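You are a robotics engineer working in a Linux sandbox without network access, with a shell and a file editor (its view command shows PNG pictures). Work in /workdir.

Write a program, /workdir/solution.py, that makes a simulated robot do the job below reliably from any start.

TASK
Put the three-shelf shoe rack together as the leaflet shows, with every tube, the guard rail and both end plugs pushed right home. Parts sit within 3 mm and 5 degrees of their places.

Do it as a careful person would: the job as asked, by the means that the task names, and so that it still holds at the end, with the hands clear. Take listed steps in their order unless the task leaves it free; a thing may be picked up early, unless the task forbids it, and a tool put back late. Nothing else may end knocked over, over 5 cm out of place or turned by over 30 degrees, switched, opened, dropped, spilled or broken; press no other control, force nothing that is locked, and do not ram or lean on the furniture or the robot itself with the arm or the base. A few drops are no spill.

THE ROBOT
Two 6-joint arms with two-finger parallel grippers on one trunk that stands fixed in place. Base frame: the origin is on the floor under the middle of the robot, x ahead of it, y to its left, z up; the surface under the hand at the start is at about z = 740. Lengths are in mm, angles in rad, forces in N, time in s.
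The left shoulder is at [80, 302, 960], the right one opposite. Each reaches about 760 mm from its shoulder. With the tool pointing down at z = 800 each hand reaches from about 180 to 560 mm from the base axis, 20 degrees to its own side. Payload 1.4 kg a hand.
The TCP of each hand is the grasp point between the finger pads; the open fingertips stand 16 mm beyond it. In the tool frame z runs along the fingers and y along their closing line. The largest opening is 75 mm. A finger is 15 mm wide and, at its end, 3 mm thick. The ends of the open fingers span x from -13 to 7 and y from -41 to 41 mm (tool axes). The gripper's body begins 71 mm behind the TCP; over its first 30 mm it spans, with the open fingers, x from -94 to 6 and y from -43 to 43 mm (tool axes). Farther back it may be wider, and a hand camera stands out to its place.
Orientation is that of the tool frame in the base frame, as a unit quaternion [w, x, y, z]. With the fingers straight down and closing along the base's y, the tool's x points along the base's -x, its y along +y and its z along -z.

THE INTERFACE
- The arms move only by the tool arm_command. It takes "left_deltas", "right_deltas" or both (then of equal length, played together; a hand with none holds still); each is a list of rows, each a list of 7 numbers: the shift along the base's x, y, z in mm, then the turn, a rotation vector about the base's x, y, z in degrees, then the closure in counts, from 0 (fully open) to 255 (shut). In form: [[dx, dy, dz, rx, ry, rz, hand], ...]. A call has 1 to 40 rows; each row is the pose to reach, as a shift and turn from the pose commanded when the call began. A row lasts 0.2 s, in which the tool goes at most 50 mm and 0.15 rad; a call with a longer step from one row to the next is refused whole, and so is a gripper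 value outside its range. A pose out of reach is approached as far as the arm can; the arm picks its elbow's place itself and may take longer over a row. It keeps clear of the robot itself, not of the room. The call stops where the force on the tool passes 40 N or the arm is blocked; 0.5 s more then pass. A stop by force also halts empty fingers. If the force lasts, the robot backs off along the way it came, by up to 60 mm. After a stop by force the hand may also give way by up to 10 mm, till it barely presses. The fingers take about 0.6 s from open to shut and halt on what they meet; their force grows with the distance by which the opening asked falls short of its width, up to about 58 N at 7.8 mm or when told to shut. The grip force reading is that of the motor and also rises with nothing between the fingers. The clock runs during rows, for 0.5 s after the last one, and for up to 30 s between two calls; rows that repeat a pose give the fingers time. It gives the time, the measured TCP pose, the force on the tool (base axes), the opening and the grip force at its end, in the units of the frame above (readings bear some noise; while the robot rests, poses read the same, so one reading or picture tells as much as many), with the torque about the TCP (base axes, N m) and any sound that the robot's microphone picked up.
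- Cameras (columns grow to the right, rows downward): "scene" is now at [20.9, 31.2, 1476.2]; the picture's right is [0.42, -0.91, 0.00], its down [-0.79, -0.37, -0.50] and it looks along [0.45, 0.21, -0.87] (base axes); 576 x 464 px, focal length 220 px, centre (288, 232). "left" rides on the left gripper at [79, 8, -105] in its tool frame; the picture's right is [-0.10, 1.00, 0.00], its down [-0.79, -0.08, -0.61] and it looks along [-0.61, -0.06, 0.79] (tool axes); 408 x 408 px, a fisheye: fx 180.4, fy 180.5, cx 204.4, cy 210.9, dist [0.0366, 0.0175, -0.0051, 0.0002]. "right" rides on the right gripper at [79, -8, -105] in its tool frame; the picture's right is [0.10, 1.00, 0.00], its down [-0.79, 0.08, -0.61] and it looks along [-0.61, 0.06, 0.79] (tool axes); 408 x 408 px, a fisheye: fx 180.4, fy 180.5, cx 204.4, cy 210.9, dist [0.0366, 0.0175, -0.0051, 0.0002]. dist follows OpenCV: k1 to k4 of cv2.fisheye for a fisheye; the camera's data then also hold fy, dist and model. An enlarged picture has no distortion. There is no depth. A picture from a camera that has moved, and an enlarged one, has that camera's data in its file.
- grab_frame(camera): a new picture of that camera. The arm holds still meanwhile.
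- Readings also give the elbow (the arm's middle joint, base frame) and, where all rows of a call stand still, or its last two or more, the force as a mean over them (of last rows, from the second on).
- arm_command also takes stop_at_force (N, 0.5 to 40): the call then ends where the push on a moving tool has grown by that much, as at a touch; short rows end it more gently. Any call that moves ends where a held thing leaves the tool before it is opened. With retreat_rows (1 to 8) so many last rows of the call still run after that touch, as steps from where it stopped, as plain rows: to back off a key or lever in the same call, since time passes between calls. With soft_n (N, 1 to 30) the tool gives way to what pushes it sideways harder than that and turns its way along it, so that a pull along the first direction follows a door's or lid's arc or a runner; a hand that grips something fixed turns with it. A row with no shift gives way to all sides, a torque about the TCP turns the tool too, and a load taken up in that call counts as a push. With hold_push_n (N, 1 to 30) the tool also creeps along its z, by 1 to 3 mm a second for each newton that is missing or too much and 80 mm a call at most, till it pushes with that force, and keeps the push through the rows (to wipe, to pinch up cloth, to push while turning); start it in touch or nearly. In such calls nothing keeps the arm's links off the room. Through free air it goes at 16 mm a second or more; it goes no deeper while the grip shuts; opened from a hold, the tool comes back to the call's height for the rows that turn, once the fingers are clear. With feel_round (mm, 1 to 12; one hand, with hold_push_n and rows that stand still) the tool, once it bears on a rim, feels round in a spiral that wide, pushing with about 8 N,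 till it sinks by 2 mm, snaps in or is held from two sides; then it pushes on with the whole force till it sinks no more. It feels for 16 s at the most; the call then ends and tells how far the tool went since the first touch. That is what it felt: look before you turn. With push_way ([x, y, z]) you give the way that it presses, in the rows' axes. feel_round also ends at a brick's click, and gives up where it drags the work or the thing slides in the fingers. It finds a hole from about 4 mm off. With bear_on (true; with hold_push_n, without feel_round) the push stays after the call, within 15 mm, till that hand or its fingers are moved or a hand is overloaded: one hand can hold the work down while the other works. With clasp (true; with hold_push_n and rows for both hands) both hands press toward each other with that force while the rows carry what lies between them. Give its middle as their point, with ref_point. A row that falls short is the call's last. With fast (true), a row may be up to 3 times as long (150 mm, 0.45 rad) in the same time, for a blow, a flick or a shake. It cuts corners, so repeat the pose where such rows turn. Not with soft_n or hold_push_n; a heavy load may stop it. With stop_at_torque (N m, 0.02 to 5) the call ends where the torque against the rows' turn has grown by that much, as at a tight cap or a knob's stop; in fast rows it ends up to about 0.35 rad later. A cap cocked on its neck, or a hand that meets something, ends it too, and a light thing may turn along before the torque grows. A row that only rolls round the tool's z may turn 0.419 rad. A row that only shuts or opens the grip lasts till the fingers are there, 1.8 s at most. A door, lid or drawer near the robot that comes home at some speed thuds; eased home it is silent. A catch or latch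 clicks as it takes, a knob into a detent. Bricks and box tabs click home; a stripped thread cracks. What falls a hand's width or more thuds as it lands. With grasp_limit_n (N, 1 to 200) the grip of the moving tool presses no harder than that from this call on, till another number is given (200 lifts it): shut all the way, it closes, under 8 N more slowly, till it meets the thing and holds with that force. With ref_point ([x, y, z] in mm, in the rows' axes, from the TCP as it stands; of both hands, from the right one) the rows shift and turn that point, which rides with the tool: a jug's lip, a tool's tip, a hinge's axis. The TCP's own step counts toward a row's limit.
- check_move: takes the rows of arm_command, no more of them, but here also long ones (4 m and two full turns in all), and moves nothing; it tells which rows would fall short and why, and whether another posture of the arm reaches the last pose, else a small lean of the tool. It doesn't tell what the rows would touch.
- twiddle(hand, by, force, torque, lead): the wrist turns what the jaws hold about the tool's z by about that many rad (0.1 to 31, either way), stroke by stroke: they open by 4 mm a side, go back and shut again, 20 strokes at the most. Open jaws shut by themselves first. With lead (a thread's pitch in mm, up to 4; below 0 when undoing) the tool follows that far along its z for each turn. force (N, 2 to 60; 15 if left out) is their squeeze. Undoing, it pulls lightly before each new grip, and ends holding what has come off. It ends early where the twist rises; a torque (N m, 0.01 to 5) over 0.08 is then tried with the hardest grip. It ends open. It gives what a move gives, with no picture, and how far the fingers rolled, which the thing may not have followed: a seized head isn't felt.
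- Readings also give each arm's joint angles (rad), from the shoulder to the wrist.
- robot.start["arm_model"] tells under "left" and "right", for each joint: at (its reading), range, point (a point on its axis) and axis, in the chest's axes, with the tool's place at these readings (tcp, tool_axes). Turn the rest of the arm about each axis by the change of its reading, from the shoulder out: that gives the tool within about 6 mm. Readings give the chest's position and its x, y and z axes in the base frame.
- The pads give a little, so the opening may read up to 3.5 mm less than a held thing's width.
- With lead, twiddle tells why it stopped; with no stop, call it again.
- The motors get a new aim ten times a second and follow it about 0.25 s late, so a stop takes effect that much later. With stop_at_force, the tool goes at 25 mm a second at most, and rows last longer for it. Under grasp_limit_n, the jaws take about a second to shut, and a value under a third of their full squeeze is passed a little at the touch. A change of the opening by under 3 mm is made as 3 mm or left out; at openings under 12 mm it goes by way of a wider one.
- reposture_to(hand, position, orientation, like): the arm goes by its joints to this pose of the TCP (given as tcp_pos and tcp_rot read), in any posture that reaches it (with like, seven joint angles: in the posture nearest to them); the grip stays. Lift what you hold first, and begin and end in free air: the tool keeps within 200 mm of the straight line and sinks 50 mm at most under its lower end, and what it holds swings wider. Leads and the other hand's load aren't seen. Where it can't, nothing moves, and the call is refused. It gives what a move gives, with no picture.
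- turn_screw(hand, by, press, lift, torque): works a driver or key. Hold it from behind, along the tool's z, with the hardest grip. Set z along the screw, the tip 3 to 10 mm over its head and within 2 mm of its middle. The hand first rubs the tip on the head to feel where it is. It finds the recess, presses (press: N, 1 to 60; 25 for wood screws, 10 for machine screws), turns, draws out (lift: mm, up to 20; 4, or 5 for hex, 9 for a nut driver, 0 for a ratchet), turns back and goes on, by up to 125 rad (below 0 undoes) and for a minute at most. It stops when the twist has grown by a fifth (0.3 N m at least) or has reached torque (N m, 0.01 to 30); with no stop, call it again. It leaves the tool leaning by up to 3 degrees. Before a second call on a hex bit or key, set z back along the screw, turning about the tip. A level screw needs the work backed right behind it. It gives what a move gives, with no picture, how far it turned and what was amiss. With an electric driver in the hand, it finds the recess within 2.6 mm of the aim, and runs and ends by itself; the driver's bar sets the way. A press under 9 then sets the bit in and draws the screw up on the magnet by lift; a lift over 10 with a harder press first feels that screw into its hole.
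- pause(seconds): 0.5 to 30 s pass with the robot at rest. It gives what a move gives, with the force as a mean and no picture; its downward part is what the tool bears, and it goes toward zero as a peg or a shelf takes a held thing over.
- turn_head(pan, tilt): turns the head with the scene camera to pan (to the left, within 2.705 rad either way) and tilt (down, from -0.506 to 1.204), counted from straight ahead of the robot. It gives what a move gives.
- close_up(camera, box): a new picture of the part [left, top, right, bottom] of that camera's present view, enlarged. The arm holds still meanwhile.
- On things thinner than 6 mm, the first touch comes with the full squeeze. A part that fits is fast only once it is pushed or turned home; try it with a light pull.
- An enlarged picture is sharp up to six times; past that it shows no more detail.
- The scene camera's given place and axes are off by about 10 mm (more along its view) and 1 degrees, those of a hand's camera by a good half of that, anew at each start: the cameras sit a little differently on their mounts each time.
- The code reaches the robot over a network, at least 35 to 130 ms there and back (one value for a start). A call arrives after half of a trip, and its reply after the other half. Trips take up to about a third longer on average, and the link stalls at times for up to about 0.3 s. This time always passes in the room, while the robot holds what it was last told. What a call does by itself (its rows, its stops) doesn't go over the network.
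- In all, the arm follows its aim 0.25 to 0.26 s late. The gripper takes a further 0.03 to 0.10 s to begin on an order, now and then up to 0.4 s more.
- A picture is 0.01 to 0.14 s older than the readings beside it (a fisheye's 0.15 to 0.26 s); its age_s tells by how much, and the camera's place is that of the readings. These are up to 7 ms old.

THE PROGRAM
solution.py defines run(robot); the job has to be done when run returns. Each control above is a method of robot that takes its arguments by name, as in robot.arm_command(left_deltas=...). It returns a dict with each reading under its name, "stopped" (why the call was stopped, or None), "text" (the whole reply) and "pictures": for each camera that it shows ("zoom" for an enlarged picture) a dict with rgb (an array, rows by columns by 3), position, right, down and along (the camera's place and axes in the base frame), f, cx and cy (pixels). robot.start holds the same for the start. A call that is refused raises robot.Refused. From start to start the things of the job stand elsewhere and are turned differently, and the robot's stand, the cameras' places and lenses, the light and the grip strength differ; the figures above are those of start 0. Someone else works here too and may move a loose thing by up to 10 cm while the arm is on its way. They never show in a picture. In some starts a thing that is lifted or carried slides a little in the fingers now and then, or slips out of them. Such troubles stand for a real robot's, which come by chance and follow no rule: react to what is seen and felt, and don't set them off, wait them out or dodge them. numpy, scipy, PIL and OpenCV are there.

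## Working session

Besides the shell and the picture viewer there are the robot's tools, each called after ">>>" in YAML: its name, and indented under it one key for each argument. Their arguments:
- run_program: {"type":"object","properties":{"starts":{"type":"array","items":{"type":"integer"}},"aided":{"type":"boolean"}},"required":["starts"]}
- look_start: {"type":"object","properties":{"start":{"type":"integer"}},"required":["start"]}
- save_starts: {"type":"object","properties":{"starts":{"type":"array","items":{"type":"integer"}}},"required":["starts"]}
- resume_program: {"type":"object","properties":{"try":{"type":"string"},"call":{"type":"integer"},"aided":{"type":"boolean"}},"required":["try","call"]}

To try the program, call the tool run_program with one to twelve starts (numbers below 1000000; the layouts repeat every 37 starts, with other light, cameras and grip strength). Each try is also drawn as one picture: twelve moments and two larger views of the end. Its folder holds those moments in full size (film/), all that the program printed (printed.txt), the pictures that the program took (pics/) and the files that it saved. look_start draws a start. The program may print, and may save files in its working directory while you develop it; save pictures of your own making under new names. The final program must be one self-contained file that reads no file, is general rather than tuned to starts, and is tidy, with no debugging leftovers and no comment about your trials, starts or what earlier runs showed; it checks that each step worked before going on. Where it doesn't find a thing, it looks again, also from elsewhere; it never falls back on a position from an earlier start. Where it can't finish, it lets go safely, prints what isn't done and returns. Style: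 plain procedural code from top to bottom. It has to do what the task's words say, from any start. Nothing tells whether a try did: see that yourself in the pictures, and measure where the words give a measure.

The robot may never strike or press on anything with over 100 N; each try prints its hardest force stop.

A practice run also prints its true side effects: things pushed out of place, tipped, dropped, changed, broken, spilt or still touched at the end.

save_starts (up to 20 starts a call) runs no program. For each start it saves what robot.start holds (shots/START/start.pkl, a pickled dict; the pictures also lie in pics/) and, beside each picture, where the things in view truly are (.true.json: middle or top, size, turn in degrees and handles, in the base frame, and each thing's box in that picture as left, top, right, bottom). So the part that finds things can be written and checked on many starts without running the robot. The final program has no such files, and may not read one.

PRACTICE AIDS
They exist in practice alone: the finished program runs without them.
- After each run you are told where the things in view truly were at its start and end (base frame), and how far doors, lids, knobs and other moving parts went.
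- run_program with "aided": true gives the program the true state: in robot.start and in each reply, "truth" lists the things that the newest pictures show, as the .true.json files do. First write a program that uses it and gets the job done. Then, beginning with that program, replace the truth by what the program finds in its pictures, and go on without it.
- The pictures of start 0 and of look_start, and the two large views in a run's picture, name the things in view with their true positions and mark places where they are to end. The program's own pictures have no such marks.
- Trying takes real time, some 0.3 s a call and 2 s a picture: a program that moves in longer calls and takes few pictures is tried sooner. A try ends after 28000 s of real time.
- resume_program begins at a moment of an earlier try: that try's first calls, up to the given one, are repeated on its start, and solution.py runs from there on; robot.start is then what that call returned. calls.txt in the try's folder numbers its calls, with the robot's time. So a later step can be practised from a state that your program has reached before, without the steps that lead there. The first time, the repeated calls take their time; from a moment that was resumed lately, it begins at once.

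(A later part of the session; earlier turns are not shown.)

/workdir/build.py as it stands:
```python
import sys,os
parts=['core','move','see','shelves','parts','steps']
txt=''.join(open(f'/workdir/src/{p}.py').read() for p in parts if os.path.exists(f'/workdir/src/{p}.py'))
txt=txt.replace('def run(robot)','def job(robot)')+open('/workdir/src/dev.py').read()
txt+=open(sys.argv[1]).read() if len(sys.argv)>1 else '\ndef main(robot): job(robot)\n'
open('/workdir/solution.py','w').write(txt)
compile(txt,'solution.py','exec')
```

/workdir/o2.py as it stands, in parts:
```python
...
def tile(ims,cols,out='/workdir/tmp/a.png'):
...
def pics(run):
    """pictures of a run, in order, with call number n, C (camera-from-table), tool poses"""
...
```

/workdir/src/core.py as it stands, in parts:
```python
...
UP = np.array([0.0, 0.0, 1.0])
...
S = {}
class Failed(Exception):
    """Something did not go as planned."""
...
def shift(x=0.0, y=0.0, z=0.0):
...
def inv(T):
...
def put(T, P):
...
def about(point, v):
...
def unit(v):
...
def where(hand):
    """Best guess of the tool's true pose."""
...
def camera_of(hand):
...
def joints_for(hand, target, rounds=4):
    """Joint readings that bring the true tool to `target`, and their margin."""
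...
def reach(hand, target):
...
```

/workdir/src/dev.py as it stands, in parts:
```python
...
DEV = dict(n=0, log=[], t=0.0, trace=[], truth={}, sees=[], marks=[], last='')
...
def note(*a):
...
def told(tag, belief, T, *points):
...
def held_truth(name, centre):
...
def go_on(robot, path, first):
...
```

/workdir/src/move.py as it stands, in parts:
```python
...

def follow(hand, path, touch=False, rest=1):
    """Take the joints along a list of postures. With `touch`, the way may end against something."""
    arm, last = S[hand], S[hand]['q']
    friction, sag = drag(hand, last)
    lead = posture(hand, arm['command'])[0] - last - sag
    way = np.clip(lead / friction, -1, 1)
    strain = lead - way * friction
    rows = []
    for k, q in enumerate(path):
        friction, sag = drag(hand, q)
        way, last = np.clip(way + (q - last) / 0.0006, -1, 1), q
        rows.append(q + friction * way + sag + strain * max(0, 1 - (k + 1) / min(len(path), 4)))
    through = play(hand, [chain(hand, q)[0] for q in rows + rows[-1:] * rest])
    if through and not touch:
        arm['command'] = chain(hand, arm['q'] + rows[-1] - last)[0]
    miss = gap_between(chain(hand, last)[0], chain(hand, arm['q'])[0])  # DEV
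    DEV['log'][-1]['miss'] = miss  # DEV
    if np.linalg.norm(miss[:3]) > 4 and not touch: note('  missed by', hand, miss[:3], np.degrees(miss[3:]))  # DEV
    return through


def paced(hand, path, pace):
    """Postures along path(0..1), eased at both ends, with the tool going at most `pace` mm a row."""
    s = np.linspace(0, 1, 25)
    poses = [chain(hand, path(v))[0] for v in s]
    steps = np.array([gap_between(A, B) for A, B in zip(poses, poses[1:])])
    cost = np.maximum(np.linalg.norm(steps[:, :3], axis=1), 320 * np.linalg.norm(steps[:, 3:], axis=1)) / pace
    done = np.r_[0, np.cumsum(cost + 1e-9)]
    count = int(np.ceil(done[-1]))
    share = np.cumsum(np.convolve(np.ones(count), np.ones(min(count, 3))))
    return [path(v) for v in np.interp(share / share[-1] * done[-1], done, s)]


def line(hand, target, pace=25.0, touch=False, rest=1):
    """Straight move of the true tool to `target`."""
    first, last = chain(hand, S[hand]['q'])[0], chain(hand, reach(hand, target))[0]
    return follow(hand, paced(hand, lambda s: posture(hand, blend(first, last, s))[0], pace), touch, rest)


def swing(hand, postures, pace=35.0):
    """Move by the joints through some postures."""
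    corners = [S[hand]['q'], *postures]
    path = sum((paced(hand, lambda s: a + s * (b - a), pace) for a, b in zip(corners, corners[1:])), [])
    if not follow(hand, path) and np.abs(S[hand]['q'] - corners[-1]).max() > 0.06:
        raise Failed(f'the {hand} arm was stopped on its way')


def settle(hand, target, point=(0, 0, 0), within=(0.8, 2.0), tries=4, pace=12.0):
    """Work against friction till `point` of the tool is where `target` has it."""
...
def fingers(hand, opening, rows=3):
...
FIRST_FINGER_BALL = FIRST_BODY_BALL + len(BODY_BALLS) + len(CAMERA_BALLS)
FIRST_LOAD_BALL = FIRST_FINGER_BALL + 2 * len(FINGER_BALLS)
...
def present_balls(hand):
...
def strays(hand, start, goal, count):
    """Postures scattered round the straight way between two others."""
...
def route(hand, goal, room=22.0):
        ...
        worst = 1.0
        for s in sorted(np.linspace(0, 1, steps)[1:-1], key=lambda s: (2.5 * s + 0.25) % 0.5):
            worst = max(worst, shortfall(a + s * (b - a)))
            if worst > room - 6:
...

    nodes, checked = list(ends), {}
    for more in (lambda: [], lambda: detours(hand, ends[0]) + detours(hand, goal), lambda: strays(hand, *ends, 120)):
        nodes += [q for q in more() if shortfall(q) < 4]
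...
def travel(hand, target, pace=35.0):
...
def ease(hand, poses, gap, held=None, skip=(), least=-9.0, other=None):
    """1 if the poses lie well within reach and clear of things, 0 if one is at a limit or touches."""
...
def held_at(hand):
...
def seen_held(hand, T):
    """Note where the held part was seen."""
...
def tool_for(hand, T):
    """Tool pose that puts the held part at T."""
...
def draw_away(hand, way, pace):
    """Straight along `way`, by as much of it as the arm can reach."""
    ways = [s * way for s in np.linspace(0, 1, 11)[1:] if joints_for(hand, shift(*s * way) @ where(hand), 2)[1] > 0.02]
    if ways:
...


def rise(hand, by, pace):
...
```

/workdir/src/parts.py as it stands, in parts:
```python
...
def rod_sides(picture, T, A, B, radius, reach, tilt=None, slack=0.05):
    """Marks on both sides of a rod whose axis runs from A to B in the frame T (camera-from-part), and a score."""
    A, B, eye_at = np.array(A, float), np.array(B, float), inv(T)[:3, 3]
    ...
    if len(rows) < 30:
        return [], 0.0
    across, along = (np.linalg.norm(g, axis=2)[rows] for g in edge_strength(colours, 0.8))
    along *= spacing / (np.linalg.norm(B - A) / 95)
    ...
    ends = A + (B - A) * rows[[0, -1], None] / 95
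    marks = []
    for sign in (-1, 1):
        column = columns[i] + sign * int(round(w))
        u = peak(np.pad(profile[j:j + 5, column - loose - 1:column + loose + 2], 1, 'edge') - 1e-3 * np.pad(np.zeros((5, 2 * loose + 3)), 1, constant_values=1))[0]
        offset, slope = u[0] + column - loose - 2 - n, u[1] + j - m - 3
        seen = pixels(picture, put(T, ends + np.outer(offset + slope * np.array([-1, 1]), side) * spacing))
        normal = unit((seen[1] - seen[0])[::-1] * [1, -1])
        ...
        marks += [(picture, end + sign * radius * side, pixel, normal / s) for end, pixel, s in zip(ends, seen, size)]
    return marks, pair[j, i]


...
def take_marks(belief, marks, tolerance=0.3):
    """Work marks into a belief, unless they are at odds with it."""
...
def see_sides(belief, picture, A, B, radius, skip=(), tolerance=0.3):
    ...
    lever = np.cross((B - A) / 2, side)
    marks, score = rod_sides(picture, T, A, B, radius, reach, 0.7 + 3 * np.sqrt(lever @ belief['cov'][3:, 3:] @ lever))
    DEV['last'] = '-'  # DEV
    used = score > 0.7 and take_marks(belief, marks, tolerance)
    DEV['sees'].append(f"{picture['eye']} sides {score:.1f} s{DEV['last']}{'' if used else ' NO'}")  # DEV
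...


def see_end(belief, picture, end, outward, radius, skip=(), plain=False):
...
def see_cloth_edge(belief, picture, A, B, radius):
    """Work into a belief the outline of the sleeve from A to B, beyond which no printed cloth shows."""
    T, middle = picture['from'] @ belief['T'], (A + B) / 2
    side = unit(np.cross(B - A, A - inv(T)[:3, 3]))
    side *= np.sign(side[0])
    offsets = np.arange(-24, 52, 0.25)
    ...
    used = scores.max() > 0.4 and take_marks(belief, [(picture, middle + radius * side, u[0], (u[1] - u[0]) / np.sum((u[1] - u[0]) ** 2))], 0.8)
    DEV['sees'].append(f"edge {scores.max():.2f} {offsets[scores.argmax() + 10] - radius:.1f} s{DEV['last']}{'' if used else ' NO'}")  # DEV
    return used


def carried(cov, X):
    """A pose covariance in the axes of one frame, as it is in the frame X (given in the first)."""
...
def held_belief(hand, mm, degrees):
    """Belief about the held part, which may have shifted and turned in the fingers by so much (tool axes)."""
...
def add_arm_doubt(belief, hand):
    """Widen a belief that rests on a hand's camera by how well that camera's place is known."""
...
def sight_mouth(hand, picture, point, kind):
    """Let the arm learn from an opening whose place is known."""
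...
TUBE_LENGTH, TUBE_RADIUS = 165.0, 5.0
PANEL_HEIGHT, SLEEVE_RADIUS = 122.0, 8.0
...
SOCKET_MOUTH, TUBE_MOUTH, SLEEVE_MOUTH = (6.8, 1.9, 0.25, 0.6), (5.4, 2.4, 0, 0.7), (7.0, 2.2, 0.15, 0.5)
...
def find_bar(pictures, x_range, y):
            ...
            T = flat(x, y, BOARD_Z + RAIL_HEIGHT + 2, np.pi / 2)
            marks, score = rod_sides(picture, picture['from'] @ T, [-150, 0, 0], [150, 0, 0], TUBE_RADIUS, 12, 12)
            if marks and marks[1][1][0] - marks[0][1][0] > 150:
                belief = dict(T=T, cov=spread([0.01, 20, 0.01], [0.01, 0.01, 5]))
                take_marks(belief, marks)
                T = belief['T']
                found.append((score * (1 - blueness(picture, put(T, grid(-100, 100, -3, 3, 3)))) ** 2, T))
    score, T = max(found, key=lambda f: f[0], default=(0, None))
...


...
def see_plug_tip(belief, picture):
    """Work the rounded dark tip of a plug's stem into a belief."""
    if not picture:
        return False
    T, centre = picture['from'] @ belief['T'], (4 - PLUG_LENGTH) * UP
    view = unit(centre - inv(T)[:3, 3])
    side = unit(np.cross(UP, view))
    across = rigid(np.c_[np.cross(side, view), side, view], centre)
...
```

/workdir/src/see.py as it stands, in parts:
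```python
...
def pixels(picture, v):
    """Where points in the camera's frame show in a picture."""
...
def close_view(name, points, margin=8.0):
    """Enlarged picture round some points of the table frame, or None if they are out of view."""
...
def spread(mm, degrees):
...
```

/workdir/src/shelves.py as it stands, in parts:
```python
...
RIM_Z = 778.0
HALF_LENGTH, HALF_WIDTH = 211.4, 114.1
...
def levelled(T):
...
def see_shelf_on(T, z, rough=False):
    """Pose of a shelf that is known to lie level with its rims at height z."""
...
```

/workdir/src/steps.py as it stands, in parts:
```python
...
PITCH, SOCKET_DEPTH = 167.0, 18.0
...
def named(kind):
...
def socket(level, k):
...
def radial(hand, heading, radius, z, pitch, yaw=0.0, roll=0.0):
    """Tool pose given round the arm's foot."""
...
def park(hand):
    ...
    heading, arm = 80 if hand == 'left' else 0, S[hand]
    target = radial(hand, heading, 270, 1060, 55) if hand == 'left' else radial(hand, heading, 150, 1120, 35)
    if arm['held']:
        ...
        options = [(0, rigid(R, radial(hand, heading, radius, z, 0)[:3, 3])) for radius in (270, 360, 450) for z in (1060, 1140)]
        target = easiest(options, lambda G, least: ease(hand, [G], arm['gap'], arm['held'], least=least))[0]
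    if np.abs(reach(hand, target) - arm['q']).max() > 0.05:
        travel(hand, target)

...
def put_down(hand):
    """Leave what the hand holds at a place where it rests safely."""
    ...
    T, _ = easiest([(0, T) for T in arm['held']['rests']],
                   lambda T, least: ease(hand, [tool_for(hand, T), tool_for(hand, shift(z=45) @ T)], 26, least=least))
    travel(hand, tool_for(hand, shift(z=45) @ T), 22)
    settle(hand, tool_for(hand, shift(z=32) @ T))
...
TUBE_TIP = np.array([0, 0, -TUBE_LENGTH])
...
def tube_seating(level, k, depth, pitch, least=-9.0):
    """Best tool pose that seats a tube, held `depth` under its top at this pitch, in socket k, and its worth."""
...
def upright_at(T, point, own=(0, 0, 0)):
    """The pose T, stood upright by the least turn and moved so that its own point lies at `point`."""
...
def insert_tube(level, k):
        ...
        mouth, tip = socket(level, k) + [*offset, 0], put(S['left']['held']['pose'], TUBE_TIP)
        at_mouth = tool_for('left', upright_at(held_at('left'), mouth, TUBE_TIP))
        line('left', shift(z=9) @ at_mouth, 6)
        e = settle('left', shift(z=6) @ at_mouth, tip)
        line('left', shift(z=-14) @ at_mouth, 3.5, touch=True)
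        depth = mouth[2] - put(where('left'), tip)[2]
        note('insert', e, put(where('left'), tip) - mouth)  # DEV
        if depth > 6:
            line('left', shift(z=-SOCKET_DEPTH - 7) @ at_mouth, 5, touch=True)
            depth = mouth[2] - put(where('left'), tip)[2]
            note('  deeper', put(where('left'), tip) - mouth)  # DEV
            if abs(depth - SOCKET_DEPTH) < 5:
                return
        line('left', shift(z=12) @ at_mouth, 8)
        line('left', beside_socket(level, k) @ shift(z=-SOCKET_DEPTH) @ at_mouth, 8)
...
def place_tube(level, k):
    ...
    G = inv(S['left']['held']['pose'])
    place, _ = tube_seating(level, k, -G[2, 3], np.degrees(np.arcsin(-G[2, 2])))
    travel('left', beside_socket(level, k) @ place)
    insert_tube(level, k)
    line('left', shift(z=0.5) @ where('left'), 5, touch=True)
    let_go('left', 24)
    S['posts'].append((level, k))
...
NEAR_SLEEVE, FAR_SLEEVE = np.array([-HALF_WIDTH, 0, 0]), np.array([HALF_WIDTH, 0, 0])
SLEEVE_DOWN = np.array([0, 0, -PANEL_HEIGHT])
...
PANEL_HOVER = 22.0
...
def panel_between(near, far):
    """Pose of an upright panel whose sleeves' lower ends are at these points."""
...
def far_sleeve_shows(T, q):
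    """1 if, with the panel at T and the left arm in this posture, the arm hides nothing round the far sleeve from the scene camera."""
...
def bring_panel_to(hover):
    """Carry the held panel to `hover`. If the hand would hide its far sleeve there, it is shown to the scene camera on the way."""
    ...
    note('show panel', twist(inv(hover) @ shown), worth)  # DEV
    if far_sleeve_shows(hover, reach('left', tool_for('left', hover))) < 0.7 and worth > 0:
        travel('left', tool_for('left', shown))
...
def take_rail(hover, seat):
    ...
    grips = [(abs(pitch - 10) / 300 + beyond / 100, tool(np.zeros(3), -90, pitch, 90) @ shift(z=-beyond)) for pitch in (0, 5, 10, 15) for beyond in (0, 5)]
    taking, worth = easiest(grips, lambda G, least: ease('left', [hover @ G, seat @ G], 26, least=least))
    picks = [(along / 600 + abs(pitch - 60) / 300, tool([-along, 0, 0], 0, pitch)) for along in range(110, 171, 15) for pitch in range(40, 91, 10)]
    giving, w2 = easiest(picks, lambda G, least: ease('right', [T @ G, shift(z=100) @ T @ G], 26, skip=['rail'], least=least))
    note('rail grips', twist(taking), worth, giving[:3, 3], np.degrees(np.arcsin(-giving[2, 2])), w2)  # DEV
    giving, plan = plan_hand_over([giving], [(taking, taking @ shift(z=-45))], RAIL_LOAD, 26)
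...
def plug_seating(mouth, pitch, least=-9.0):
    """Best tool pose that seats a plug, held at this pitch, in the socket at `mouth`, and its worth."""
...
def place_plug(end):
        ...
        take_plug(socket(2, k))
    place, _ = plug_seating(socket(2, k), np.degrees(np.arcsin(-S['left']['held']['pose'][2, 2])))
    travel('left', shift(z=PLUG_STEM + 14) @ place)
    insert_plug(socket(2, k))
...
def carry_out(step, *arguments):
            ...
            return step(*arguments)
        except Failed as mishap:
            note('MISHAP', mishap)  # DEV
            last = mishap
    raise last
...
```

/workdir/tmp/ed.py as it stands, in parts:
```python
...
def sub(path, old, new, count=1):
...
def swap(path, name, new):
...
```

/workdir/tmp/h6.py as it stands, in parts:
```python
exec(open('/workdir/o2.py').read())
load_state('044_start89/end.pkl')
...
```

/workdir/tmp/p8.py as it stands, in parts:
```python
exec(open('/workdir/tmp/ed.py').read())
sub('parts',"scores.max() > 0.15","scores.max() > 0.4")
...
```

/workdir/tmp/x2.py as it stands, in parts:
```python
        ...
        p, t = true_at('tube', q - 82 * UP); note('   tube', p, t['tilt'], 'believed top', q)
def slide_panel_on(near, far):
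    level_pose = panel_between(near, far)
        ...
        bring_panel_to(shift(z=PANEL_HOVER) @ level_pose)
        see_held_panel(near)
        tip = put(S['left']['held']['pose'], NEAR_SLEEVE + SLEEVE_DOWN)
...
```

```bash
cd /workdir && cat > tmp/e_a.py <<'EOF'
exec(open('/workdir/tmp/ed.py').read())
# 1 rest
sub('move', 'def paced(hand, path, pace):', 'def paced(hand, path, pace, easing=3):')
sub('move', 'np.ones(min(count, 3))', 'np.ones(min(count, easing))')
sub('move', 'def line(hand, target, pace=25.0, touch=False, rest=1):', 'def line(hand, target, pace=25.0, touch=False):')
sub('move', "[0], pace), touch, rest)", "[0], pace), touch)")
sub('move', 'def follow(hand, path, touch=False, rest=1):', 'def follow(hand, path, touch=False, rest=2):')
sub('move', "a + s * (b - a), pace) for a, b", "a + s * (b - a), pace, 5) for a, b")
sub('move', "if not follow(hand, path) and", "if not follow(hand, path, rest=4) and")
# 2 park
sub('steps', "radial(hand, heading, 150, 1120, 35)", "radial(hand, heading, 185, 1120, 35)")
sub('move', "joints_for(hand, shift(*s * way) @ where(hand), 2)[1] > 0.02", "joints_for(hand, shift(*s * way) @ where(hand))[1] > 0.02")
# 6 route
sub('move', "lambda: strays(hand, *ends, 120)):", "lambda: strays(hand, *ends, 120),\n                 lambda: strays(hand, *ends, 200)):")
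# 3 panel
swap('steps', 'see_held_panel', '''
def far_sleeve_in_sight():
    """Points along the held panel's far sleeve that the hand's camera sees past the near sleeve and the fingers."""
    T, camera = held_at('left'), camera_of('left')[:3, 3]
    centres, radii = (v[FIRST_FINGER_BALL:FIRST_LOAD_BALL] for v in present_balls('left'))
    aside = put(inv(T), camera)[1]
    points = np.linspace(FAR_SLEEVE - 115 * UP, FAR_SLEEVE - 8 * UP, 16)
    sight = np.linspace(camera, put(T, points + [0, np.copysign(SLEEVE_RADIUS, aside), 0]), 60)
    free = (np.linalg.norm(sight[:, :, None] - centres, axis=3) > radii).all((0, 2))
    points = points[np.cumprod(free) > 0]
    return points if abs(aside) > 16 and len(points) > 3 else points[:0]


def see_far_sleeve(belief, whole=None):
    """Work the far sleeve's outer edge into a belief about the held panel, from the cameras that show it."""
    T, points, seen = belief['T'], far_sleeve_in_sight(), False
    if len(points):
        seen = see_cloth_edge(belief, close_view('left', put(T, points), 40), points[0], points[-1], SLEEVE_RADIUS)
    if far_sleeve_shows(T, S['left']['q']) > 0.5:
        whole = whole or close_view('scene', put(T, [FAR_SLEEVE, FAR_SLEEVE + SLEEVE_DOWN]), 40)
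        seen |= see_cloth_edge(belief, whole, FAR_SLEEVE - 115 * UP, FAR_SLEEVE - 8 * UP, SLEEVE_RADIUS)
    return seen


def see_held_panel(mouth=None):
    """Measure how the panel lies in the fingers. With `mouth`, measure it against that top of a tube."""
    T, skip = held_at('left'), named('post')
    near_end = put(T, NEAR_SLEEVE + SLEEVE_DOWN)
    close = close_view('left', [near_end if mouth is None else mouth, near_end + 62 * UP], 14)
    whole = close_view('scene', put(T, [NEAR_SLEEVE - 30 * UP, FAR_SLEEVE, NEAR_SLEEVE + SLEEVE_DOWN, FAR_SLEEVE + SLEEVE_DOWN]), 36)
    if mouth is not None:
        sight_mouth('left', close, mouth, TUBE_MOUTH)
    belief = held_belief('left', [2.5, 2, 2.5], [1, 1.5, 1])
    belief['cov'] += carried(spread(0, [0, 0, 3]), shift(HALF_WIDTH))
    T = belief['T']  # DEV
    see_sides(belief, close, NEAR_SLEEVE - 115 * UP, NEAR_SLEEVE - 60 * UP, SLEEVE_RADIUS, skip, 0.5)
    see_end(belief, close, NEAR_SLEEVE + SLEEVE_DOWN, -UP, SLEEVE_RADIUS, skip)
    add_arm_doubt(belief, 'left')
    see_sides(belief, whole, NEAR_SLEEVE - 115 * UP, NEAR_SLEEVE - 12 * UP, SLEEVE_RADIUS, skip, 0.5)
    see_end(belief, whole, NEAR_SLEEVE + SLEEVE_DOWN, -UP, SLEEVE_RADIUS, skip)
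    see_far_sleeve(belief, whole)
    told('panel', belief, T, NEAR_SLEEVE + SLEEVE_DOWN, FAR_SLEEVE + SLEEVE_DOWN)  # DEV
    seen_held('left', belief['T'])
    held_truth('panel', [0, 0, -61])  # DEV


def see_panel_twist():
    """Measure how far the held panel has turned about its near sleeve."""
    belief = dict(T=held_at('left'), cov=carried(spread(0.1, [0.1, 0.1, 3]), shift(HALF_WIDTH)))
    T = belief['T']  # DEV
    if see_far_sleeve(belief):
        seen_held('left', belief['T'])
    told('twist', belief, T, FAR_SLEEVE + SLEEVE_DOWN)  # DEV
''')
sub('steps', "    if far_sleeve_shows(hover, reach('left', tool_for('left', hover))) < 0.7 and worth > 0:",
 "    if not len(far_sleeve_in_sight()) and far_sleeve_shows(hover, reach('left', tool_for('left', hover))) < 0.7 and worth > 0:")
swap('steps', 'slide_panel_on', '''
def sleeve_misses(near, far):
    """Where the lower ends of the held panel's sleeves are, from the tops of their tubes."""
    return put(held_at('left'), [NEAR_SLEEVE + SLEEVE_DOWN, FAR_SLEEVE + SLEEVE_DOWN]) - [near, far]


def thread_far_sleeve(near, far, upright, tilted):
    """With the near sleeve on its tube, lower the far one, trying round about till it goes down. Says whether it did."""
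    for ahead, aside in ((0, 0), (0, 0), (0, 3.5), (0, -3.5), (2.5, 0), (-2.5, 0), (0, 7), (0, -7)):
        see_panel_twist()
        tried = shift(*ahead * upright[:3, 0]) @ about(near, aside / (2 * HALF_WIDTH) * UP)
        settle('left', tool_for('left', shift(z=-6) @ tried @ tilted), put(S['left']['held']['pose'], FAR_SLEEVE + SLEEVE_DOWN), (1.5, 3), 2)
        line('left', tool_for('left', shift(z=-18) @ tried @ upright), 3, touch=True)
        note('panel down', ahead, aside, sleeve_misses(near, far).ravel())  # DEV
        if sleeve_misses(near, far)[:, 2].max() < -9:
            see_panel_twist()
            return np.linalg.norm(sleeve_misses(near, far)[1, :2]) < 9
        line('left', tool_for('left', shift(z=-6) @ tried @ tilted), 5)
    return False


def slide_panel_on(near, far):
    """Thread the held panel's sleeves over two tubes, the near one first."""
    upright = panel_between(near, far)
    tilted = about(near, upright[:3, 1] * -0.05) @ upright
    for _ in range(4):
        bring_panel_to(shift(z=PANEL_HOVER) @ upright)
        see_held_panel(near)
        tip = put(S['left']['held']['pose'], NEAR_SLEEVE + SLEEVE_DOWN)
        line('left', tool_for('left', shift(z=6) @ tilted), 8)
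        e = settle('left', tool_for('left', shift(z=4) @ tilted), tip, within=(0.6, 2))
        note('panel above', e, sleeve_misses(near, far).ravel())  # DEV
        line('left', tool_for('left', shift(z=-7) @ tilted), 3, touch=True)
        note('near sleeve', sleeve_misses(near, far).ravel())  # DEV
        if sleeve_misses(near, far)[0, 2] < -3 and thread_far_sleeve(near, far, upright, tilted):
            return
        note('MISHAP panel goes up again')  # DEV
        line('left', shift(z=PANEL_HOVER - sleeve_misses(near, far)[:, 2].min()) @ where('left'), 8)
    raise Failed('a panel does not go over its tubes')
''')
# 4 tube
sub('steps', '''        if depth > 6:
            line('left', shift(z=-SOCKET_DEPTH - 7) @ at_mouth, 5, touch=True)
            depth = mouth[2] - put(where('left'), tip)[2]
            note('  deeper', put(where('left'), tip) - mouth)  # DEV
            if abs(depth - SOCKET_DEPTH) < 5:
                return
''', '''        if depth > 6:
            line('left', shift(z=-SOCKET_DEPTH - 14) @ at_mouth, 5, touch=True)
            depth = mouth[2] - put(where('left'), tip)[2]
            note('  deeper', put(where('left'), tip) - mouth)  # DEV
            if abs(depth - SOCKET_DEPTH) < 5.5:
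                return
''')
sub('steps', '''        at_mouth = tool_for('left', upright_at(held_at('left'), mouth, TUBE_TIP))
''', '''        at_mouth = tool_for('left', upright_at(held_at('left'), mouth, TUBE_TIP))
        height = put(where('left'), tip)[2] - mouth[2]
        if height < 6:
            rise('left', 10 - height, 8)
''')
sub('steps', '''    place, _ = tube_seating(level, k, -G[2, 3], np.degrees(np.arcsin(-G[2, 2])))
''', '''    place, _ = tube_seating(level, k, -G[2, 3], np.degrees(np.arcsin(-G[2, 2])))
    if place is None:
        put_down('left')
        raise Failed('a tube is held so that it cannot be seated')
''')
sub('parts', '''    T, middle = picture['from'] @ belief['T'], (A + B) / 2
    side = unit(np.cross(B - A, A - inv(T)[:3, 3]))
    side *= np.sign(side[0])''', '''    if not picture:
        return False
    T, middle = picture['from'] @ belief['T'], (A + B) / 2
    side = unit(np.cross(B - A, A - inv(T)[:3, 3]))
    side *= np.sign(side[0])''')
sub('parts', """f"edge {scores.max():.2f}""", """f"{picture['eye']} edge {scores.max():.2f}""")
EOF
python3 tmp/e_a.py && grep -n "def vivid" -A8 src/*.py && cat src/shelves.py
```

```text
src/shelves.py:18:def vivid(colours):
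src/shelves.py-19-    """Which colours are the blue, the red or the yellow of the print."""
src/shelves.py-20-    r, g, b = np.moveaxis(colours + 5, -1, 0)
src/shelves.py-21-    return ((b > 1.45 * r) | (r > 1.9 * g) | (g > 2.2 * b)) & (colours.max(-1) > 50)
src/shelves.py-22-
src/shelves.py-23-
src/shelves.py-24-def clear_shelf_guess(picture):
src/shelves.py-25-    """Rough pose of the shelf whose blue print shows best as a whole."""
src/shelves.py-26-    colours, points = table_map(picture, RIM_Z - 5, 3.0)

# ---------------------------------------------------------------- the shelves
# A shelf's frame lies in the plane of its socket rims, with x along its length.

RIM_Z = 778.0
HALF_LENGTH, HALF_WIDTH = 211.4, 114.1
SOCKETS = np.array([[a * HALF_LENGTH, b * HALF_WIDTH, 0.0] for a in (-1, 1) for b in (-1, 1)])
PRINT_FACE = shift(z=-5.1)
PRINT_HALF = (180.0, 95.0)


def table_map(picture, z, spacing):
    """The table as seen from above at height z; rows run along y, columns along x."""
    points = grid(60, 1000, -450, 1050, spacing, z)
    return sample(picture, put(eye('scene'), points))[0], points


def vivid(colours):
    """Which colours are the blue, the red or the yellow of the print."""
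    r, g, b = np.moveaxis(colours + 5, -1, 0)
    return ((b > 1.45 * r) | (r > 1.9 * g) | (g > 2.2 * b)) & (colours.max(-1) > 50)


def clear_shelf_guess(picture):
    """Rough pose of the shelf whose blue print shows best as a whole."""
    colours, points = table_map(picture, RIM_Z - 5, 3.0)
    printed = cv2.morphologyEx(vivid(colours).astype(np.uint8), cv2.MORPH_CLOSE, np.ones((9, 9), np.uint8))
    guesses = []
    for outline in cv2.findContours(printed, cv2.RETR_EXTERNAL, cv2.CHAIN_APPROX_SIMPLE)[0]:
        (i, j), sides, angle = cv2.minAreaRect(outline)
        yaw = np.radians(angle + 90 * (sides[1] > sides[0]))
        miss = np.abs(3.0 * np.sort(sides) - [206, 370]).sum()
        guesses.append((miss, flat(*(points[0, 0, :2] + 3.0 * np.array([i, j])), RIM_Z, (yaw + np.pi / 2) % np.pi - np.pi / 2)))
    return [T for miss, T in sorted(guesses, key=lambda guess: guess[0]) if miss < 70]


def shelf_by_sockets(T):
    """Exact pose of a shelf from its four socket rims, and the pictures used."""
    C, found, pictures = eye('scene'), [], []
    for end in (SOCKETS[:2], SOCKETS[2:]):
        picture = close_view('scene', put(T, np.r_[end, end * [-0.1, 1, 1]]), 25)
        pictures.append(picture)
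        for socket in end:
            centre, score = find_ring(picture, C @ T, socket, 24)
            if score < 0.68:
                return None, pictures
            found.append((picture, socket, pixels(picture, put(C @ T, centre))))
    x, _, left = fit(lambda x: np.concatenate([pixels(p, put(C @ T @ nudge(x), socket)) - seen for p, socket, seen in found]),
                     spread(30, 3), 0.3)
    return (T @ nudge(x) if np.abs(left).max() < 1.0 else None), pictures


def search_print(picture, z, near=None, reach=160.0):
    """Rough poses of flat shelves at rim height z, best first, from a scene picture."""
    spacing = 4.0
    colours, points = table_map(picture, z - 5, spacing / 2)
    image = detail(cv2.resize(colours, None, fx=0.5, fy=0.5, interpolation=cv2.INTER_AREA), 8)
    copy = S['print']
    small = cv2.GaussianBlur(copy['rgb'], (0, 0), 3)
    found = []
    for yaw in np.radians(np.arange(0, 360, 5)):
        if near is not None and np.cos(yaw - yaw_of(near)) < 0.6:
            continue
        local = put(inv(flat(0, 0, 0, yaw)), grid(-204, 204, -204, 204, spacing))[..., :2]
        mask = (np.abs(local) < copy['half'] - 4).all(2).astype(np.float32)
        u = ((local + copy['half']) / copy['spacing']).astype(np.float32)
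        model = detail(cv2.remap(small, u[..., 0], u[..., 1], cv2.INTER_LINEAR, borderMode=cv2.BORDER_REFLECT), 8) * mask[..., None]
        energy = cv2.matchTemplate((image ** 2).sum(2), mask, cv2.TM_CCORR).clip(0)
        size = (model ** 2).sum()
        score = cv2.matchTemplate(image, model, cv2.TM_CCORR) / np.sqrt(size * (energy + 0.1 * size))
        for _ in range(3):
            j, i = np.unravel_index(score.argmax(), score.shape)
            centre = points[0, 0, :2] + 205 + spacing * np.array([i, j])
            if near is None or np.linalg.norm(centre - near[:2, 3]) < reach:
                found.append((score[j, i], flat(*centre, z, yaw)))
            score[max(j - 40, 0):j + 40, max(i - 40, 0):i + 40] = -1
    best = []
    for score, T in sorted(found, key=lambda f: -f[0]):
        if score > 0.3 and all(np.linalg.norm(T[:2, 3] - B[:2, 3]) > 200 for B in best):
            note('search', round(score, 2), T[:2, 3], np.degrees(yaw_of(T)))  # DEV
            best.append(T)
    return best


def see_shelf(T, prior, rough=False):
    """Pose of a shelf near T from the scene camera, or None."""
    picture = close_view('scene', face_points(T @ PRINT_FACE, S['print']), 20 if rough else 5)
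    if picture is None:
        return None
    face, count = track_print([picture], T @ PRINT_FACE, S['print'], prior, rough)
    note('see_shelf', count, twist(face @ inv(PRINT_FACE)) * [1, 1, 1, 57.3, 57.3, 57.3])  # DEV
    return face @ inv(PRINT_FACE) if count >= 14 else None


def levelled(T):
    return flat(*T[:2, 3], T[2, 3], yaw_of(T))


def survey_shelves():
    """Learn the print from a shelf in clear view, find all three, and level the table frame on them."""
    picture = whole_view('scene')
    for guess in clear_shelf_guess(picture):
        first, pictures = shelf_by_sockets(guess)
        if first is not None:
            break
    else:
        return None
    S['print'] = learn_print(pictures, first @ PRINT_FACE, *PRINT_HALF)
    shelves = [see_shelf(T, spread(25, 3), True) for T in search_print(picture, first[2, 3])[:3]]
    if len(shelves) < 3 or any(T is None for T in shelves):
        return None
    corners = np.vstack([put(T, SOCKETS * 0.7) for T in shelves])
    normal = np.linalg.svd(corners - corners.mean(0))[2][2]
    level = about(S['scene'][:3, 3], np.cross(normal * np.sign(normal[2]), UP))
    level = shift(z=RIM_Z - put(level, corners)[:, 2].mean()) @ level
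    S['scene'] = level @ S['scene']
    note('level', put(level, corners)[:, 2] - RIM_Z)  # DEV
    return sorted((see_shelf_on(levelled(level @ T), RIM_Z) for T in shelves), key=lambda T: T[1, 3])


def see_shelf_on(T, z, rough=False):
    """Pose of a shelf that is known to lie level with its rims at height z."""
    return see_shelf(flat(*T[:2, 3], z, yaw_of(T)), spread([20, 20, 0.01], [0.001, 0.001, 4]), rough)
```

```bash
cd /workdir && cat > tmp/e_b.py <<'EOF'
exec(open('/workdir/tmp/ed.py').read())
sub('parts', '''    """Marks on both sides of a rod whose axis runs from A to B in the frame T (camera-from-part), and a score."""''',
 '''    """Marks on both sides of a rod whose axis runs from A to B in the frame T (camera-from-part), a score, and the miss of its radius."""''')
sub('parts', "        return [], 0.0\n", "        return [], 0.0, 0.0\n")
sub('parts', "    marks = []\n    for sign in (-1, 1):\n        column", "    marks, miss = [], -radius\n    for sign in (-1, 1):\n        column")
sub('parts', "        seen = pixels(picture, put(T, ends + np.outer(offset + slope", "        miss += sign * offset * spacing / 2\n        seen = pixels(picture, put(T, ends + np.outer(offset + slope")
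sub('parts', "    return marks, pair[j, i]", "    return marks, pair[j, i], abs(miss)")
sub('parts', "    marks, score = rod_sides(picture, T, A, B, radius, reach, 0.7 +", "    marks, score, miss = rod_sides(picture, T, A, B, radius, reach, 0.7 +")
sub('parts', "    used = score > 0.7 and take_marks(belief, marks, tolerance)", "    used = score > 0.7 and take_marks(belief, marks, max(tolerance, miss))")
sub('parts', '''            marks, score = rod_sides(picture, picture['from'] @ T, [-150, 0, 0], [150, 0, 0], TUBE_RADIUS, 12, 12)
            if marks and marks[1][1][0] - marks[0][1][0] > 150:
                belief = dict(T=T, cov=spread([0.01, 20, 0.01], [0.01, 0.01, 5]))
                take_marks(belief, marks)
                T = belief['T']
''', '''            marks, score, miss = rod_sides(picture, picture['from'] @ T, [-150, 0, 0], [150, 0, 0], TUBE_RADIUS, 12, 12)
            belief = dict(T=T, cov=spread([0.01, 20, 0.01], [0.01, 0.01, 5]))
            if marks and marks[1][1][0] - marks[0][1][0] > 150 and take_marks(belief, marks, max(0.5, miss)):
                T = belief['T']
''')
sub('shelves', '''    return sorted((see_shelf_on(levelled(level @ T), RIM_Z) for T in shelves), key=lambda T: T[1, 3])
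''', '''    shelves = [see_shelf_on(levelled(level @ T), RIM_Z) for T in shelves]
    return None if any(T is None for T in shelves) else sorted(shelves, key=lambda T: T[1, 3])
''')
# None cases
sub('steps', '''                   lambda T, least: ease(hand, [tool_for(hand, T), tool_for(hand, shift(z=45) @ T)], 26, least=least))
    travel(''', '''                   lambda T, least: ease(hand, [tool_for(hand, T), tool_for(hand, shift(z=45) @ T)], 26, least=least), -99)
    travel(''')
sub('steps', '''    place, _ = plug_seating(socket(2, k), np.degrees(np.arcsin(-S['left']['held']['pose'][2, 2])))
''', '''    place, _ = plug_seating(socket(2, k), np.degrees(np.arcsin(-S['left']['held']['pose'][2, 2])), -99)
''')
sub('steps', "ease('left', [hover @ G, seat @ G], 26, least=least))\n    picks", "ease('left', [hover @ G, seat @ G], 26, least=least), -99)\n    picks")
sub('steps', "skip=['rail'], least=least))\n    note('rail grips'", "skip=['rail'], least=least), -99)\n    note('rail grips'")
sub('steps', "arm['held'], least=least))[0]\n    if np.abs(reach", "arm['held'], least=least), -99)[0]\n    if np.abs(reach")
sub('steps', '''        except Failed as mishap:
            note('MISHAP', mishap)  # DEV
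''', '''        except Exception as mishap:
            note('MISHAP', mishap if isinstance(mishap, Failed) else traceback.format_exc())  # DEV
''')
sub('steps', '''    except Failed as mishap:
        print(f"Stopped''', '''    except Exception as mishap:
        note('STOP', mishap if isinstance(mishap, Failed) else traceback.format_exc())  # DEV
        print(f"Stopped''')
sub('steps', '''        except Failed as mishap:
            print(f'The {hand} hand stays''', '''        except Exception as mishap:
            print(f'The {hand} hand stays''')
EOF
python3 tmp/e_b.py && python3 tmp/lint.py | grep -v "unused local"; grep -n "least=-9.0\|-9$\|-9 \|else -9" src/*.py | cut -c1-150
```

```text
unused globals ['_copy', 'go_on', 'job', 'knobs', 'run', 'state', 'tr', 'trt']
src/move.py:263:def ease(hand, poses, gap, held=None, skip=(), least=-9.0, other=None):
src/move.py:276:def easiest(options, rate, least=-9.0):
src/see.py:18:        r = np.hypot(v[..., 0], v[..., 1]) + 1e-9
src/see.py:30:    r = np.hypot(x, y) + 1e-9
src/see.py:96:    return np.array([i, j]) + np.clip(-np.linalg.solve(bend - 1e-9 * np.eye(2), slope), -1, 1), score[j, i]
src/steps.py:363:def tube_seating(level, k, depth, pitch, least=-9.0):
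src/steps.py:371:        return min(ease('left', [hover, G, G @ shift(z=-45)], 24, least=least), 1) * sight if sight > least else -9
src/steps.py:390:            return -9
src/steps.py:395:        return min(placing, picking) if plans[option] else -9
src/steps.py:574:        return min(placing, ease('left', [T @ G, T @ G @ SLEEVE_APPROACH, shift(z=38) @ T @ G], 22, skip=named('panel'), least=least)
src/steps.py:1047:def plug_seating(mouth, pitch, least=-9.0):
src/steps.py:1062:        return -9 if plans[pitch] is None or place is None else min(picking, placing)
```

```bash
cd /workdir && cat > tmp/e_c.py <<'EOF'
exec(open('/workdir/tmp/ed.py').read())
sub('steps', '''    place, _ = tube_seating(level, k, -G[2, 3], np.degrees(np.arcsin(-G[2, 2])))
''', '''    place, _ = tube_seating(level, k, -G[2, 3], np.degrees(np.arcsin(-G[2, 2])), -1.5)
''')
EOF
python3 tmp/e_c.py; cat > tmp/x3.py <<'EOF'
def main(robot):
    go_on(robot, '/workdir/runs/044_start89/upper_tubes.pkl', slice(5, 6))
EOF
python3 build.py tmp/x3.py; grep CHECK runs/044_start89/trace.txt
```

```text
[61 83s] CHECK ready at call 61 real 167
[75 107s] CHECK base_shelf at call 75 real 198
[165 252s] CHECK lower_tubes at call 165 real 422
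[221 346s] CHECK lower_panels at call 221 real 551
[249 398s] CHECK middle_shelf at call 249 real 630
[332 537s] CHECK upper_tubes at call 332 real 820
```

>>> resume_program:
  try: "044_start89"
  call: 332

```text
start 89: the program ran to its end; ended at 757 s after 141 calls; force stops 0; side effects: none; picture: runs/047_start89/film.png
truly, at the start (base frame, mm): printed rack shelf middle [595.0, 340.0, 759.0], turned -90.0 degrees; printed rack shelf middle [500.0, 750.0, 759.0], turned 0.0 degrees; printed rack shelf middle [500.0, -70.0, 759.0], turned 0.0 degrees; upright rack tube middle [359.0, 294.0, 833.0], turned -90.0 degrees; upright rack tube middle [359.0, 243.0, 833.0], turned -90.0 degrees; upright rack tube middle [359.0, 191.0, 833.0], turned -90.0 degrees; upright rack tube middle [359.0, 138.0, 833.0], turned -90.0 degrees; upright rack tube middle [415.0, 294.0, 833.0], turned -90.0 degrees; upright rack tube middle [415.0, 242.0, 833.0], turned -90.0 degrees; upright rack tube middle [415.0, 191.0, 833.0], turned -90.0 degrees; upright rack tube middle [415.0, 138.0, 833.0], turned -90.0 degrees; stiff rack panel middle [309.0, 465.0, 812.0], turned -90.0 degrees; stiff rack panel middle [346.0, 465.0, 812.0], turned -90.0 degrees; stiff rack panel middle [383.0, 465.0, 812.0], turned -90.0 degrees; stiff rack panel middle [420.0, 465.0, 812.0], turned -90.0 degrees; rack end plug middle [309.0, 260.0, 766.0], turned -90.0 degrees
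truly, at the end (base frame, mm): printed rack shelf middle [572.0, 286.0, 759.0], turned -92.0 degrees; printed rack shelf middle [573.0, 286.0, 926.0], turned -92.0 degrees; printed rack shelf middle [500.0, -70.0, 759.0], turned 0.0 degrees; upright rack tube middle [680.0, 71.0, 1009.0], turned -131.0 degrees; upright rack tube middle [452.0, 78.0, 1009.0], turned -92.0 degrees; upright rack tube middle [466.0, 501.0, 842.0], turned 2.0 degrees; upright rack tube middle [694.0, 494.0, 1009.0], turned -40.0 degrees; upright rack tube middle [466.0, 501.0, 1009.0], turned -80.0 degrees; stiff rack panel middle [580.0, 497.0, 839.0], turned 178.0 degrees; stiff rack panel middle [580.0, 498.0, 1006.0], turned 178.0 degrees; stiff rack panel middle [567.0, 74.0, 1006.0], turned 178.0 degrees; stiff rack panel middle [567.0, 74.0, 839.0], turned 178.0 degrees; rack end plug middle [309.0, 260.0, 766.0], turned -90.0 degrees; bent guard rail middle [271.0, 340.0, 792.0], turned -90.0 degrees; small red t-shirt middle [471.0, -315.0, 776.0], its own corners (two of the hem, then the upper outer ends) [[475.0, -394.0, 745.0], [467.0, -322.0, 745.0], [569.0, -266.0, 745.0], [394.0, -370.0, 745.0]], the middle of its top edge [494.0, -231.0, 749.0], 20% lying open; washing basket middle [480.0, -318.0, 785.0], turned 0.0 degrees
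```

```bash
cd /workdir && cat runs/047_start89/trace.txt | grep -v "see_shelf\|missed by" | cut -c1-260
```

```text
[333 0s] post scene mouth 1.00 s1|scene sides 1.6 s3 turn [ 0.01 -0.    0.  ] moved [ 1.41 -0.77  0.  ] sd [0.4 0.2 0. ]
[334 0s] post scene mouth 1.00 s0|scene sides 2.0 s7 turn [0.05 0.   0.  ] moved [-0.63  0.07 -0.  ] sd [0.5 0.2 0. ]
[334 0s] plan panel 1 30.00 -15.00 [-117.24    0.84  -11.12] 0.43
[335 0s] standing scene mouth 0.87 s0|scene mouth 0.75 s0|scene sides 2.0 s2 turn [-0.21  0.    0.05] moved [-0.13  0.11 -0.01] sd [0.4 0.3 0.5]
[338 546s] there left sides 2.3 s1|left end 3.8 s0 turn [ 0.46 -0.52 -0.  ] moved [ 0.46  0.35 -0.19] sd [1.3 0.5 0.3]
[346 561s] show panel [ -3.89 -29.53   0.     0.     0.    -0.26] 0.95
[351 571s] panel sight 1.00 [2.25 3.23 0.  ]|left sides 1.8 s2|left end 4.0 s0|scene sides 2.5 s3|scene end 3.7 s0|left edge 0.69 2.0 s0 turn [ 0.1  -0.16  0.35] moved [ 1.33 -0.59  1.61] sd [1.4 0.4 1.1] moved [1.33 0.81 2.22] sd [1.4 0.9 3.6]
[353 575s] panel above [-0.26 -0.22 -0.4 ] [-0.77  0.22  4.35  1.03  0.41 15.24]
[354 578s] near sleeve [-2.58 -0.49 -6.07 -0.79 -0.65  5.03]
[355 578s] twist left edge 0.68 0.8 s0 turn [0.   0.   0.19] moved [ 0.    0.75 -0.  ] sd [0.2 0.8 0.4]
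[357 582s] panel down 0 0 [ -0.54  -0.72 -17.48   1.51  -1.69 -16.73]
[358 582s] twist left edge 0.68 0.2 s0 turn [0.   0.   0.06] moved [ 0.    0.25 -0.  ] sd [0.2 0.8 0.4]
[359 585s] panel seated [ 1.83 -0.86  0.49  1.83  0.07  1.81]
[364 596s]   rims [1. 1.]
[364 596s] wall scene end 3.4 s1|scene sides 2.2 s2 turn [ 0.01 -0.08 -0.04] moved [ 0.21 -0.47  2.03] sd [0.7 0.5 1.2] moved [ 0.21 -0.62  2.35] sd [0.7 0.6 1.1]
[365 596s] post scene mouth 1.00 s0|scene sides 1.4 s4 turn [0.02 0.02 0.  ] moved [0.76 0.37 0.  ] sd [0.4 0.4 0. ]
[366 596s] post scene mouth 1.00 s0|scene sides 1.8 s1 turn [-0.04 -0.03 -0.  ] moved [0.43 0.38 0.  ] sd [0.5 0.4 0. ]
[366 596s] plan panel 0 35.00 -6.00 [-115.32    0.13  -49.14] 0.40
[367 596s] standing scene mouth 0.83 s0|scene mouth 0.76 s1|scene sides 2.0 s7 turn [-0.52  0.02 -0.06] moved [-0.68 -0.45 -0.1 ] sd [0.4 0.3 0.5]
[370 607s] there left sides 2.0 s2|left end 3.5 s0 turn [ 0.65 -0.41 -0.  ] moved [ 0.64  0.53 -0.09] sd [1.4 0.3 0.4]
[377 622s] show panel [-40.    -0.25   0.     0.     0.     0.  ] 0.96
[382 633s] panel sight 1.00 [0.25 0.88 0.  ]|left sides 2.1 s1|left end 4.1 s0|scene sides 1.3 s1|scene end 3.6 s3|left edge 0.68 -18.2 s2|scene edge 0.88 -17.8 s488 NO turn [ 0.14 -0.3  -5.02] moved [1.1  0.31 1.91] sd [0.7 0.5 0.5] moved [  0.1  -19.65   3.0
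[387 642s] panel above [ 0.01 -0.21  0.04] [-0.24  0.21  3.95 -0.09  0.95 16.07]
[388 644s] near sleeve [ 0.24 -1.07 -7.51  0.45 -2.63  3.14]
[389 644s] twist scene edge 0.88 -18.5 s3 turn [0.   0.   5.57] moved [-0.25 22.18 -0.08] sd [0.2 1.  0.4]
[392 651s] panel down 0 0 [ -1.57   1.29 -16.11  -1.1    1.89 -14.77]
[394 651s] twist left edge 0.49 -22.5 s4|scene edge 0.89 -18.8 s545 NO turn [-0.    0.   -5.63] moved [ -0.63 -22.42  -0.05] sd [0.2 0.8 0.4]
[394 651s] MISHAP panel goes up again
[395 654s] show panel [0. 0. 0. 0. 0. 0.] 1.00
[398 655s] panel sight 1.00 [-1.   -0.01  0.  ]|left sides 2.1 s0|left end 4.0 s0|scene sides 2.1 s1|scene end 3.8 s0|scene edge 0.89 -19.2 s3 turn [-0.12  0.45  5.72] moved [-1.5  -0.19 -0.1 ] sd [0.7 0.5 0.5] moved [-2.6  22.54 -2.05] sd [0.7 1.2 2.8]
[402 662s] panel above [ 0.46 -0.18 -0.19] [-0.69  0.18  4.18 -0.47 -1.13 14.71]
[403 665s] near sleeve [ 0.15  1.23 -7.44  0.32  1.43  4.26]
[405 665s] twist left edge 0.51 -22.8 s4|scene edge 0.89 -18.5 s531 NO turn [-0.   0.  -5.7] moved [ -0.68 -22.67  -0.12] sd [0.2 0.8 0.4]
[407 670s] panel down 0 0 [  0.73  -0.18 -16.23   1.2    1.47 -14.92]
[408 670s] twist scene edge 0.89 -19.8 s4 turn [0.   0.   5.85] moved [-0.62 23.29 -0.04] sd [0.2 1.  0.4]
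[408 670s] MISHAP panel goes up again
[409 672s] show panel [-40.    -0.25   0.     0.     0.     0.  ] 0.96
[413 674s] panel sight 1.00 [-1.24 -0.18  0.  ]|left sides 2.1 s0|left end 4.1 s0|scene sides 1.2 s5|scene end 3.8 s0|left edge 0.55 -23.0 s3|scene edge 0.85 -18.8 s544 NO turn [ 0.07  0.6  -5.77] moved [-0.86 -0.06 -0.38] sd [0.6 0.5 0.4] moved [ -2.15 -23.  
[416 681s] panel above [ 0.23  0.34 -0.24] [-0.47 -0.34  4.23 -0.23  0.77 14.68]
[417 683s] near sleeve [ 0.39 -1.85 -7.16  0.54 -2.89  4.96]
[418 683s] twist scene edge 0.86 -20.0 s4 turn [0.   0.   6.01] moved [-0.37 23.93 -0.05] sd [0.2 1.  0.4]
[420 688s] panel down 0 0 [ -1.68   1.43 -18.76  -1.21   2.47 -20.13]
[422 688s] twist left edge 0.50 -24.2 s4|scene edge 0.86 -20.0 s620 NO turn [-0.    0.   -6.07] moved [ -0.68 -24.17   0.06] sd [0.2 0.8 0.4]
[422 688s] MISHAP panel goes up again
[423 691s] show panel [0. 0. 0. 0. 0. 0.] 1.00
[426 693s] panel sight 1.00 [-0.75  0.24  0.  ]|left sides 2.1 s0|left end 4.1 s0|scene sides 1.3 s2|scene end 3.8 s0|scene edge 0.85 -20.2 s4 turn [-0.06 -0.05  6.05] moved [-2.12  0.02  0.52] sd [0.7 0.5 0.5] moved [-3.34 24.08  0.75] sd [0.7 1.1 2.1]
[429 698s] panel above [ 0.37 -0.41  0.02] [-0.61  0.41  3.97 -0.39 -1.92 14.25]
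[430 701s] near sleeve [-0.19  0.23 -7.01  0.01  0.06  4.15]
[432 701s] twist left edge 0.49 -24.0 s4|scene edge 0.88 -21.0 s684 NO turn [-0.    0.   -6.01] moved [ -0.79 -23.92  -0.02] sd [0.2 0.8 0.4]
[434 706s] panel down 0 0 [ -0.7   -0.13 -15.76  -0.23   0.78 -14.4 ]
[435 706s] twist scene edge 0.87 -20.8 s4 turn [0.   0.   6.15] moved [-0.61 24.49  0.03] sd [0.2 1.  0.4]
[435 706s] MISHAP panel goes up again
[436 708s] MISHAP a panel does not go over its tubes
[442 718s] search 0.89 [501. -69.] 0.00
[442 718s] search 0.47 [565. 291.] -90.00
[444 718s] post scene mouth 1.00 s0|scene sides 1.4 s0 turn [-0.04 -0.05  0.  ] moved [-0.03  0.39  0.  ] sd [0.4 0.4 0. ]
[445 718s] post scene mouth 1.00 s0|scene sides 1.8 s1 turn [-0.06 -0.05 -0.  ] moved [-1.05  0.21 -0.  ] sd [0.5 0.4 0. ]
[446 718s] post scene mouth 1.00 s0|scene sides 1.2 s3 turn [-0.11 -0.01  0.  ] moved [ 0.71 -0.03  0.  ] sd [0.4 0.2 0. ]
[447 718s] post scene mouth 1.00 s0|scene sides 1.3 s7 turn [0.21 0.01 0.  ] moved [ 0.39 -0.55  0.  ] sd [0.5 0.2 0. ]
[451 718s] tubes [1.01 0.9 ]
[451 718s] panels []
[452 718s] post scene mouth 1.00 s0|scene sides 1.4 s0 turn [-0.03 -0.03  0.  ] moved [-0.03  0.35  0.  ] sd [0.4 0.4 0. ]
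[453 718s] post scene mouth 1.00 s0|scene sides 1.8 s1 turn [-0.06 -0.04 -0.  ] moved [-1.05  0.23 -0.  ] sd [0.5 0.4 0. ]
[453 718s] show panel [0. 0. 0. 0. 0. 0.] 0.96
[457 729s] panel sight 1.00 [-0.82 -0.27  0.  ]|left sides 1.8 s0|left end 4.0 s1|scene sides 1.3 s9|scene end 3.7 s0|left edge 0.65 23.8 s4|scene edge 0.83 -2.8 s10 turn [0.18 1.39 6.02] moved [-3.04 -0.02 -0.25] sd [0.7 0.5 0.4] moved [-4.3  23.98 -5.53] sd 
[459 734s] panel above [-0.51  0.29  0.85] [-0.08 -0.28  3.12  0.83 -2.38 13.78]
[460 736s] near sleeve [-1.96  0.51 -7.14 -0.99  2.03  2.93]
[462 736s] twist left edge 0.72 0.5 s0|scene edge 0.84 -3.0 s13 turn [0.   0.   0.17] moved [-0.    0.67 -0.  ] sd [0.2 0.8 0.4]
[465 743s] panel down 0 0 [  0.57   0.48 -17.15   1.75   0.46 -15.41]
[467 743s] twist left edge 0.71 0.2 s0|scene edge 0.84 -2.2 s7 turn [0.   0.   0.12] moved [-0.    0.48 -0.01] sd [0.2 0.8 0.4]
[468 746s] panel seated [ 1.98 -0.35  1.14  1.97 -0.99  3.07]
[473 756s]   rims [1.   0.92]
[473 756s] wall scene end 3.8 s0|scene sides 1.6 s8 turn [ 0.1  -0.06 -0.56] moved [ 0.21 -0.02  1.13] sd [0.7 0.7 0.8] moved [ 0.18 -2.27  1.38] sd [0.7 1.8 1.2]
[473 756s] CHECK upper_panels at call 473 real 265
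```

```bash
cd /workdir && cat > tmp/i1.py <<'EOF'
exec(open('/workdir/o2.py').read())
run=sys.argv[1]; ns=list(map(int,sys.argv[2:]))
P={p['n']:p for p in pics(run)}
ims=[]
for n in ns:
    if n in P:
        im=P[n]['rgb']; s=420/max(im.shape[:2]); im=cv2.resize(im,None,fx=s,fy=s,interpolation=cv2.INTER_AREA)
        cv2.putText(im,f"{n} {P[n]['eye']}",(3,14),0,0.5,(0,255,0)); ims.append(im)
tile(ims,4)
EOF
python3 tmp/i1.py 047_start89 351 355 379 381 382 393 394 456 457 461
```

```text
(no output)
```

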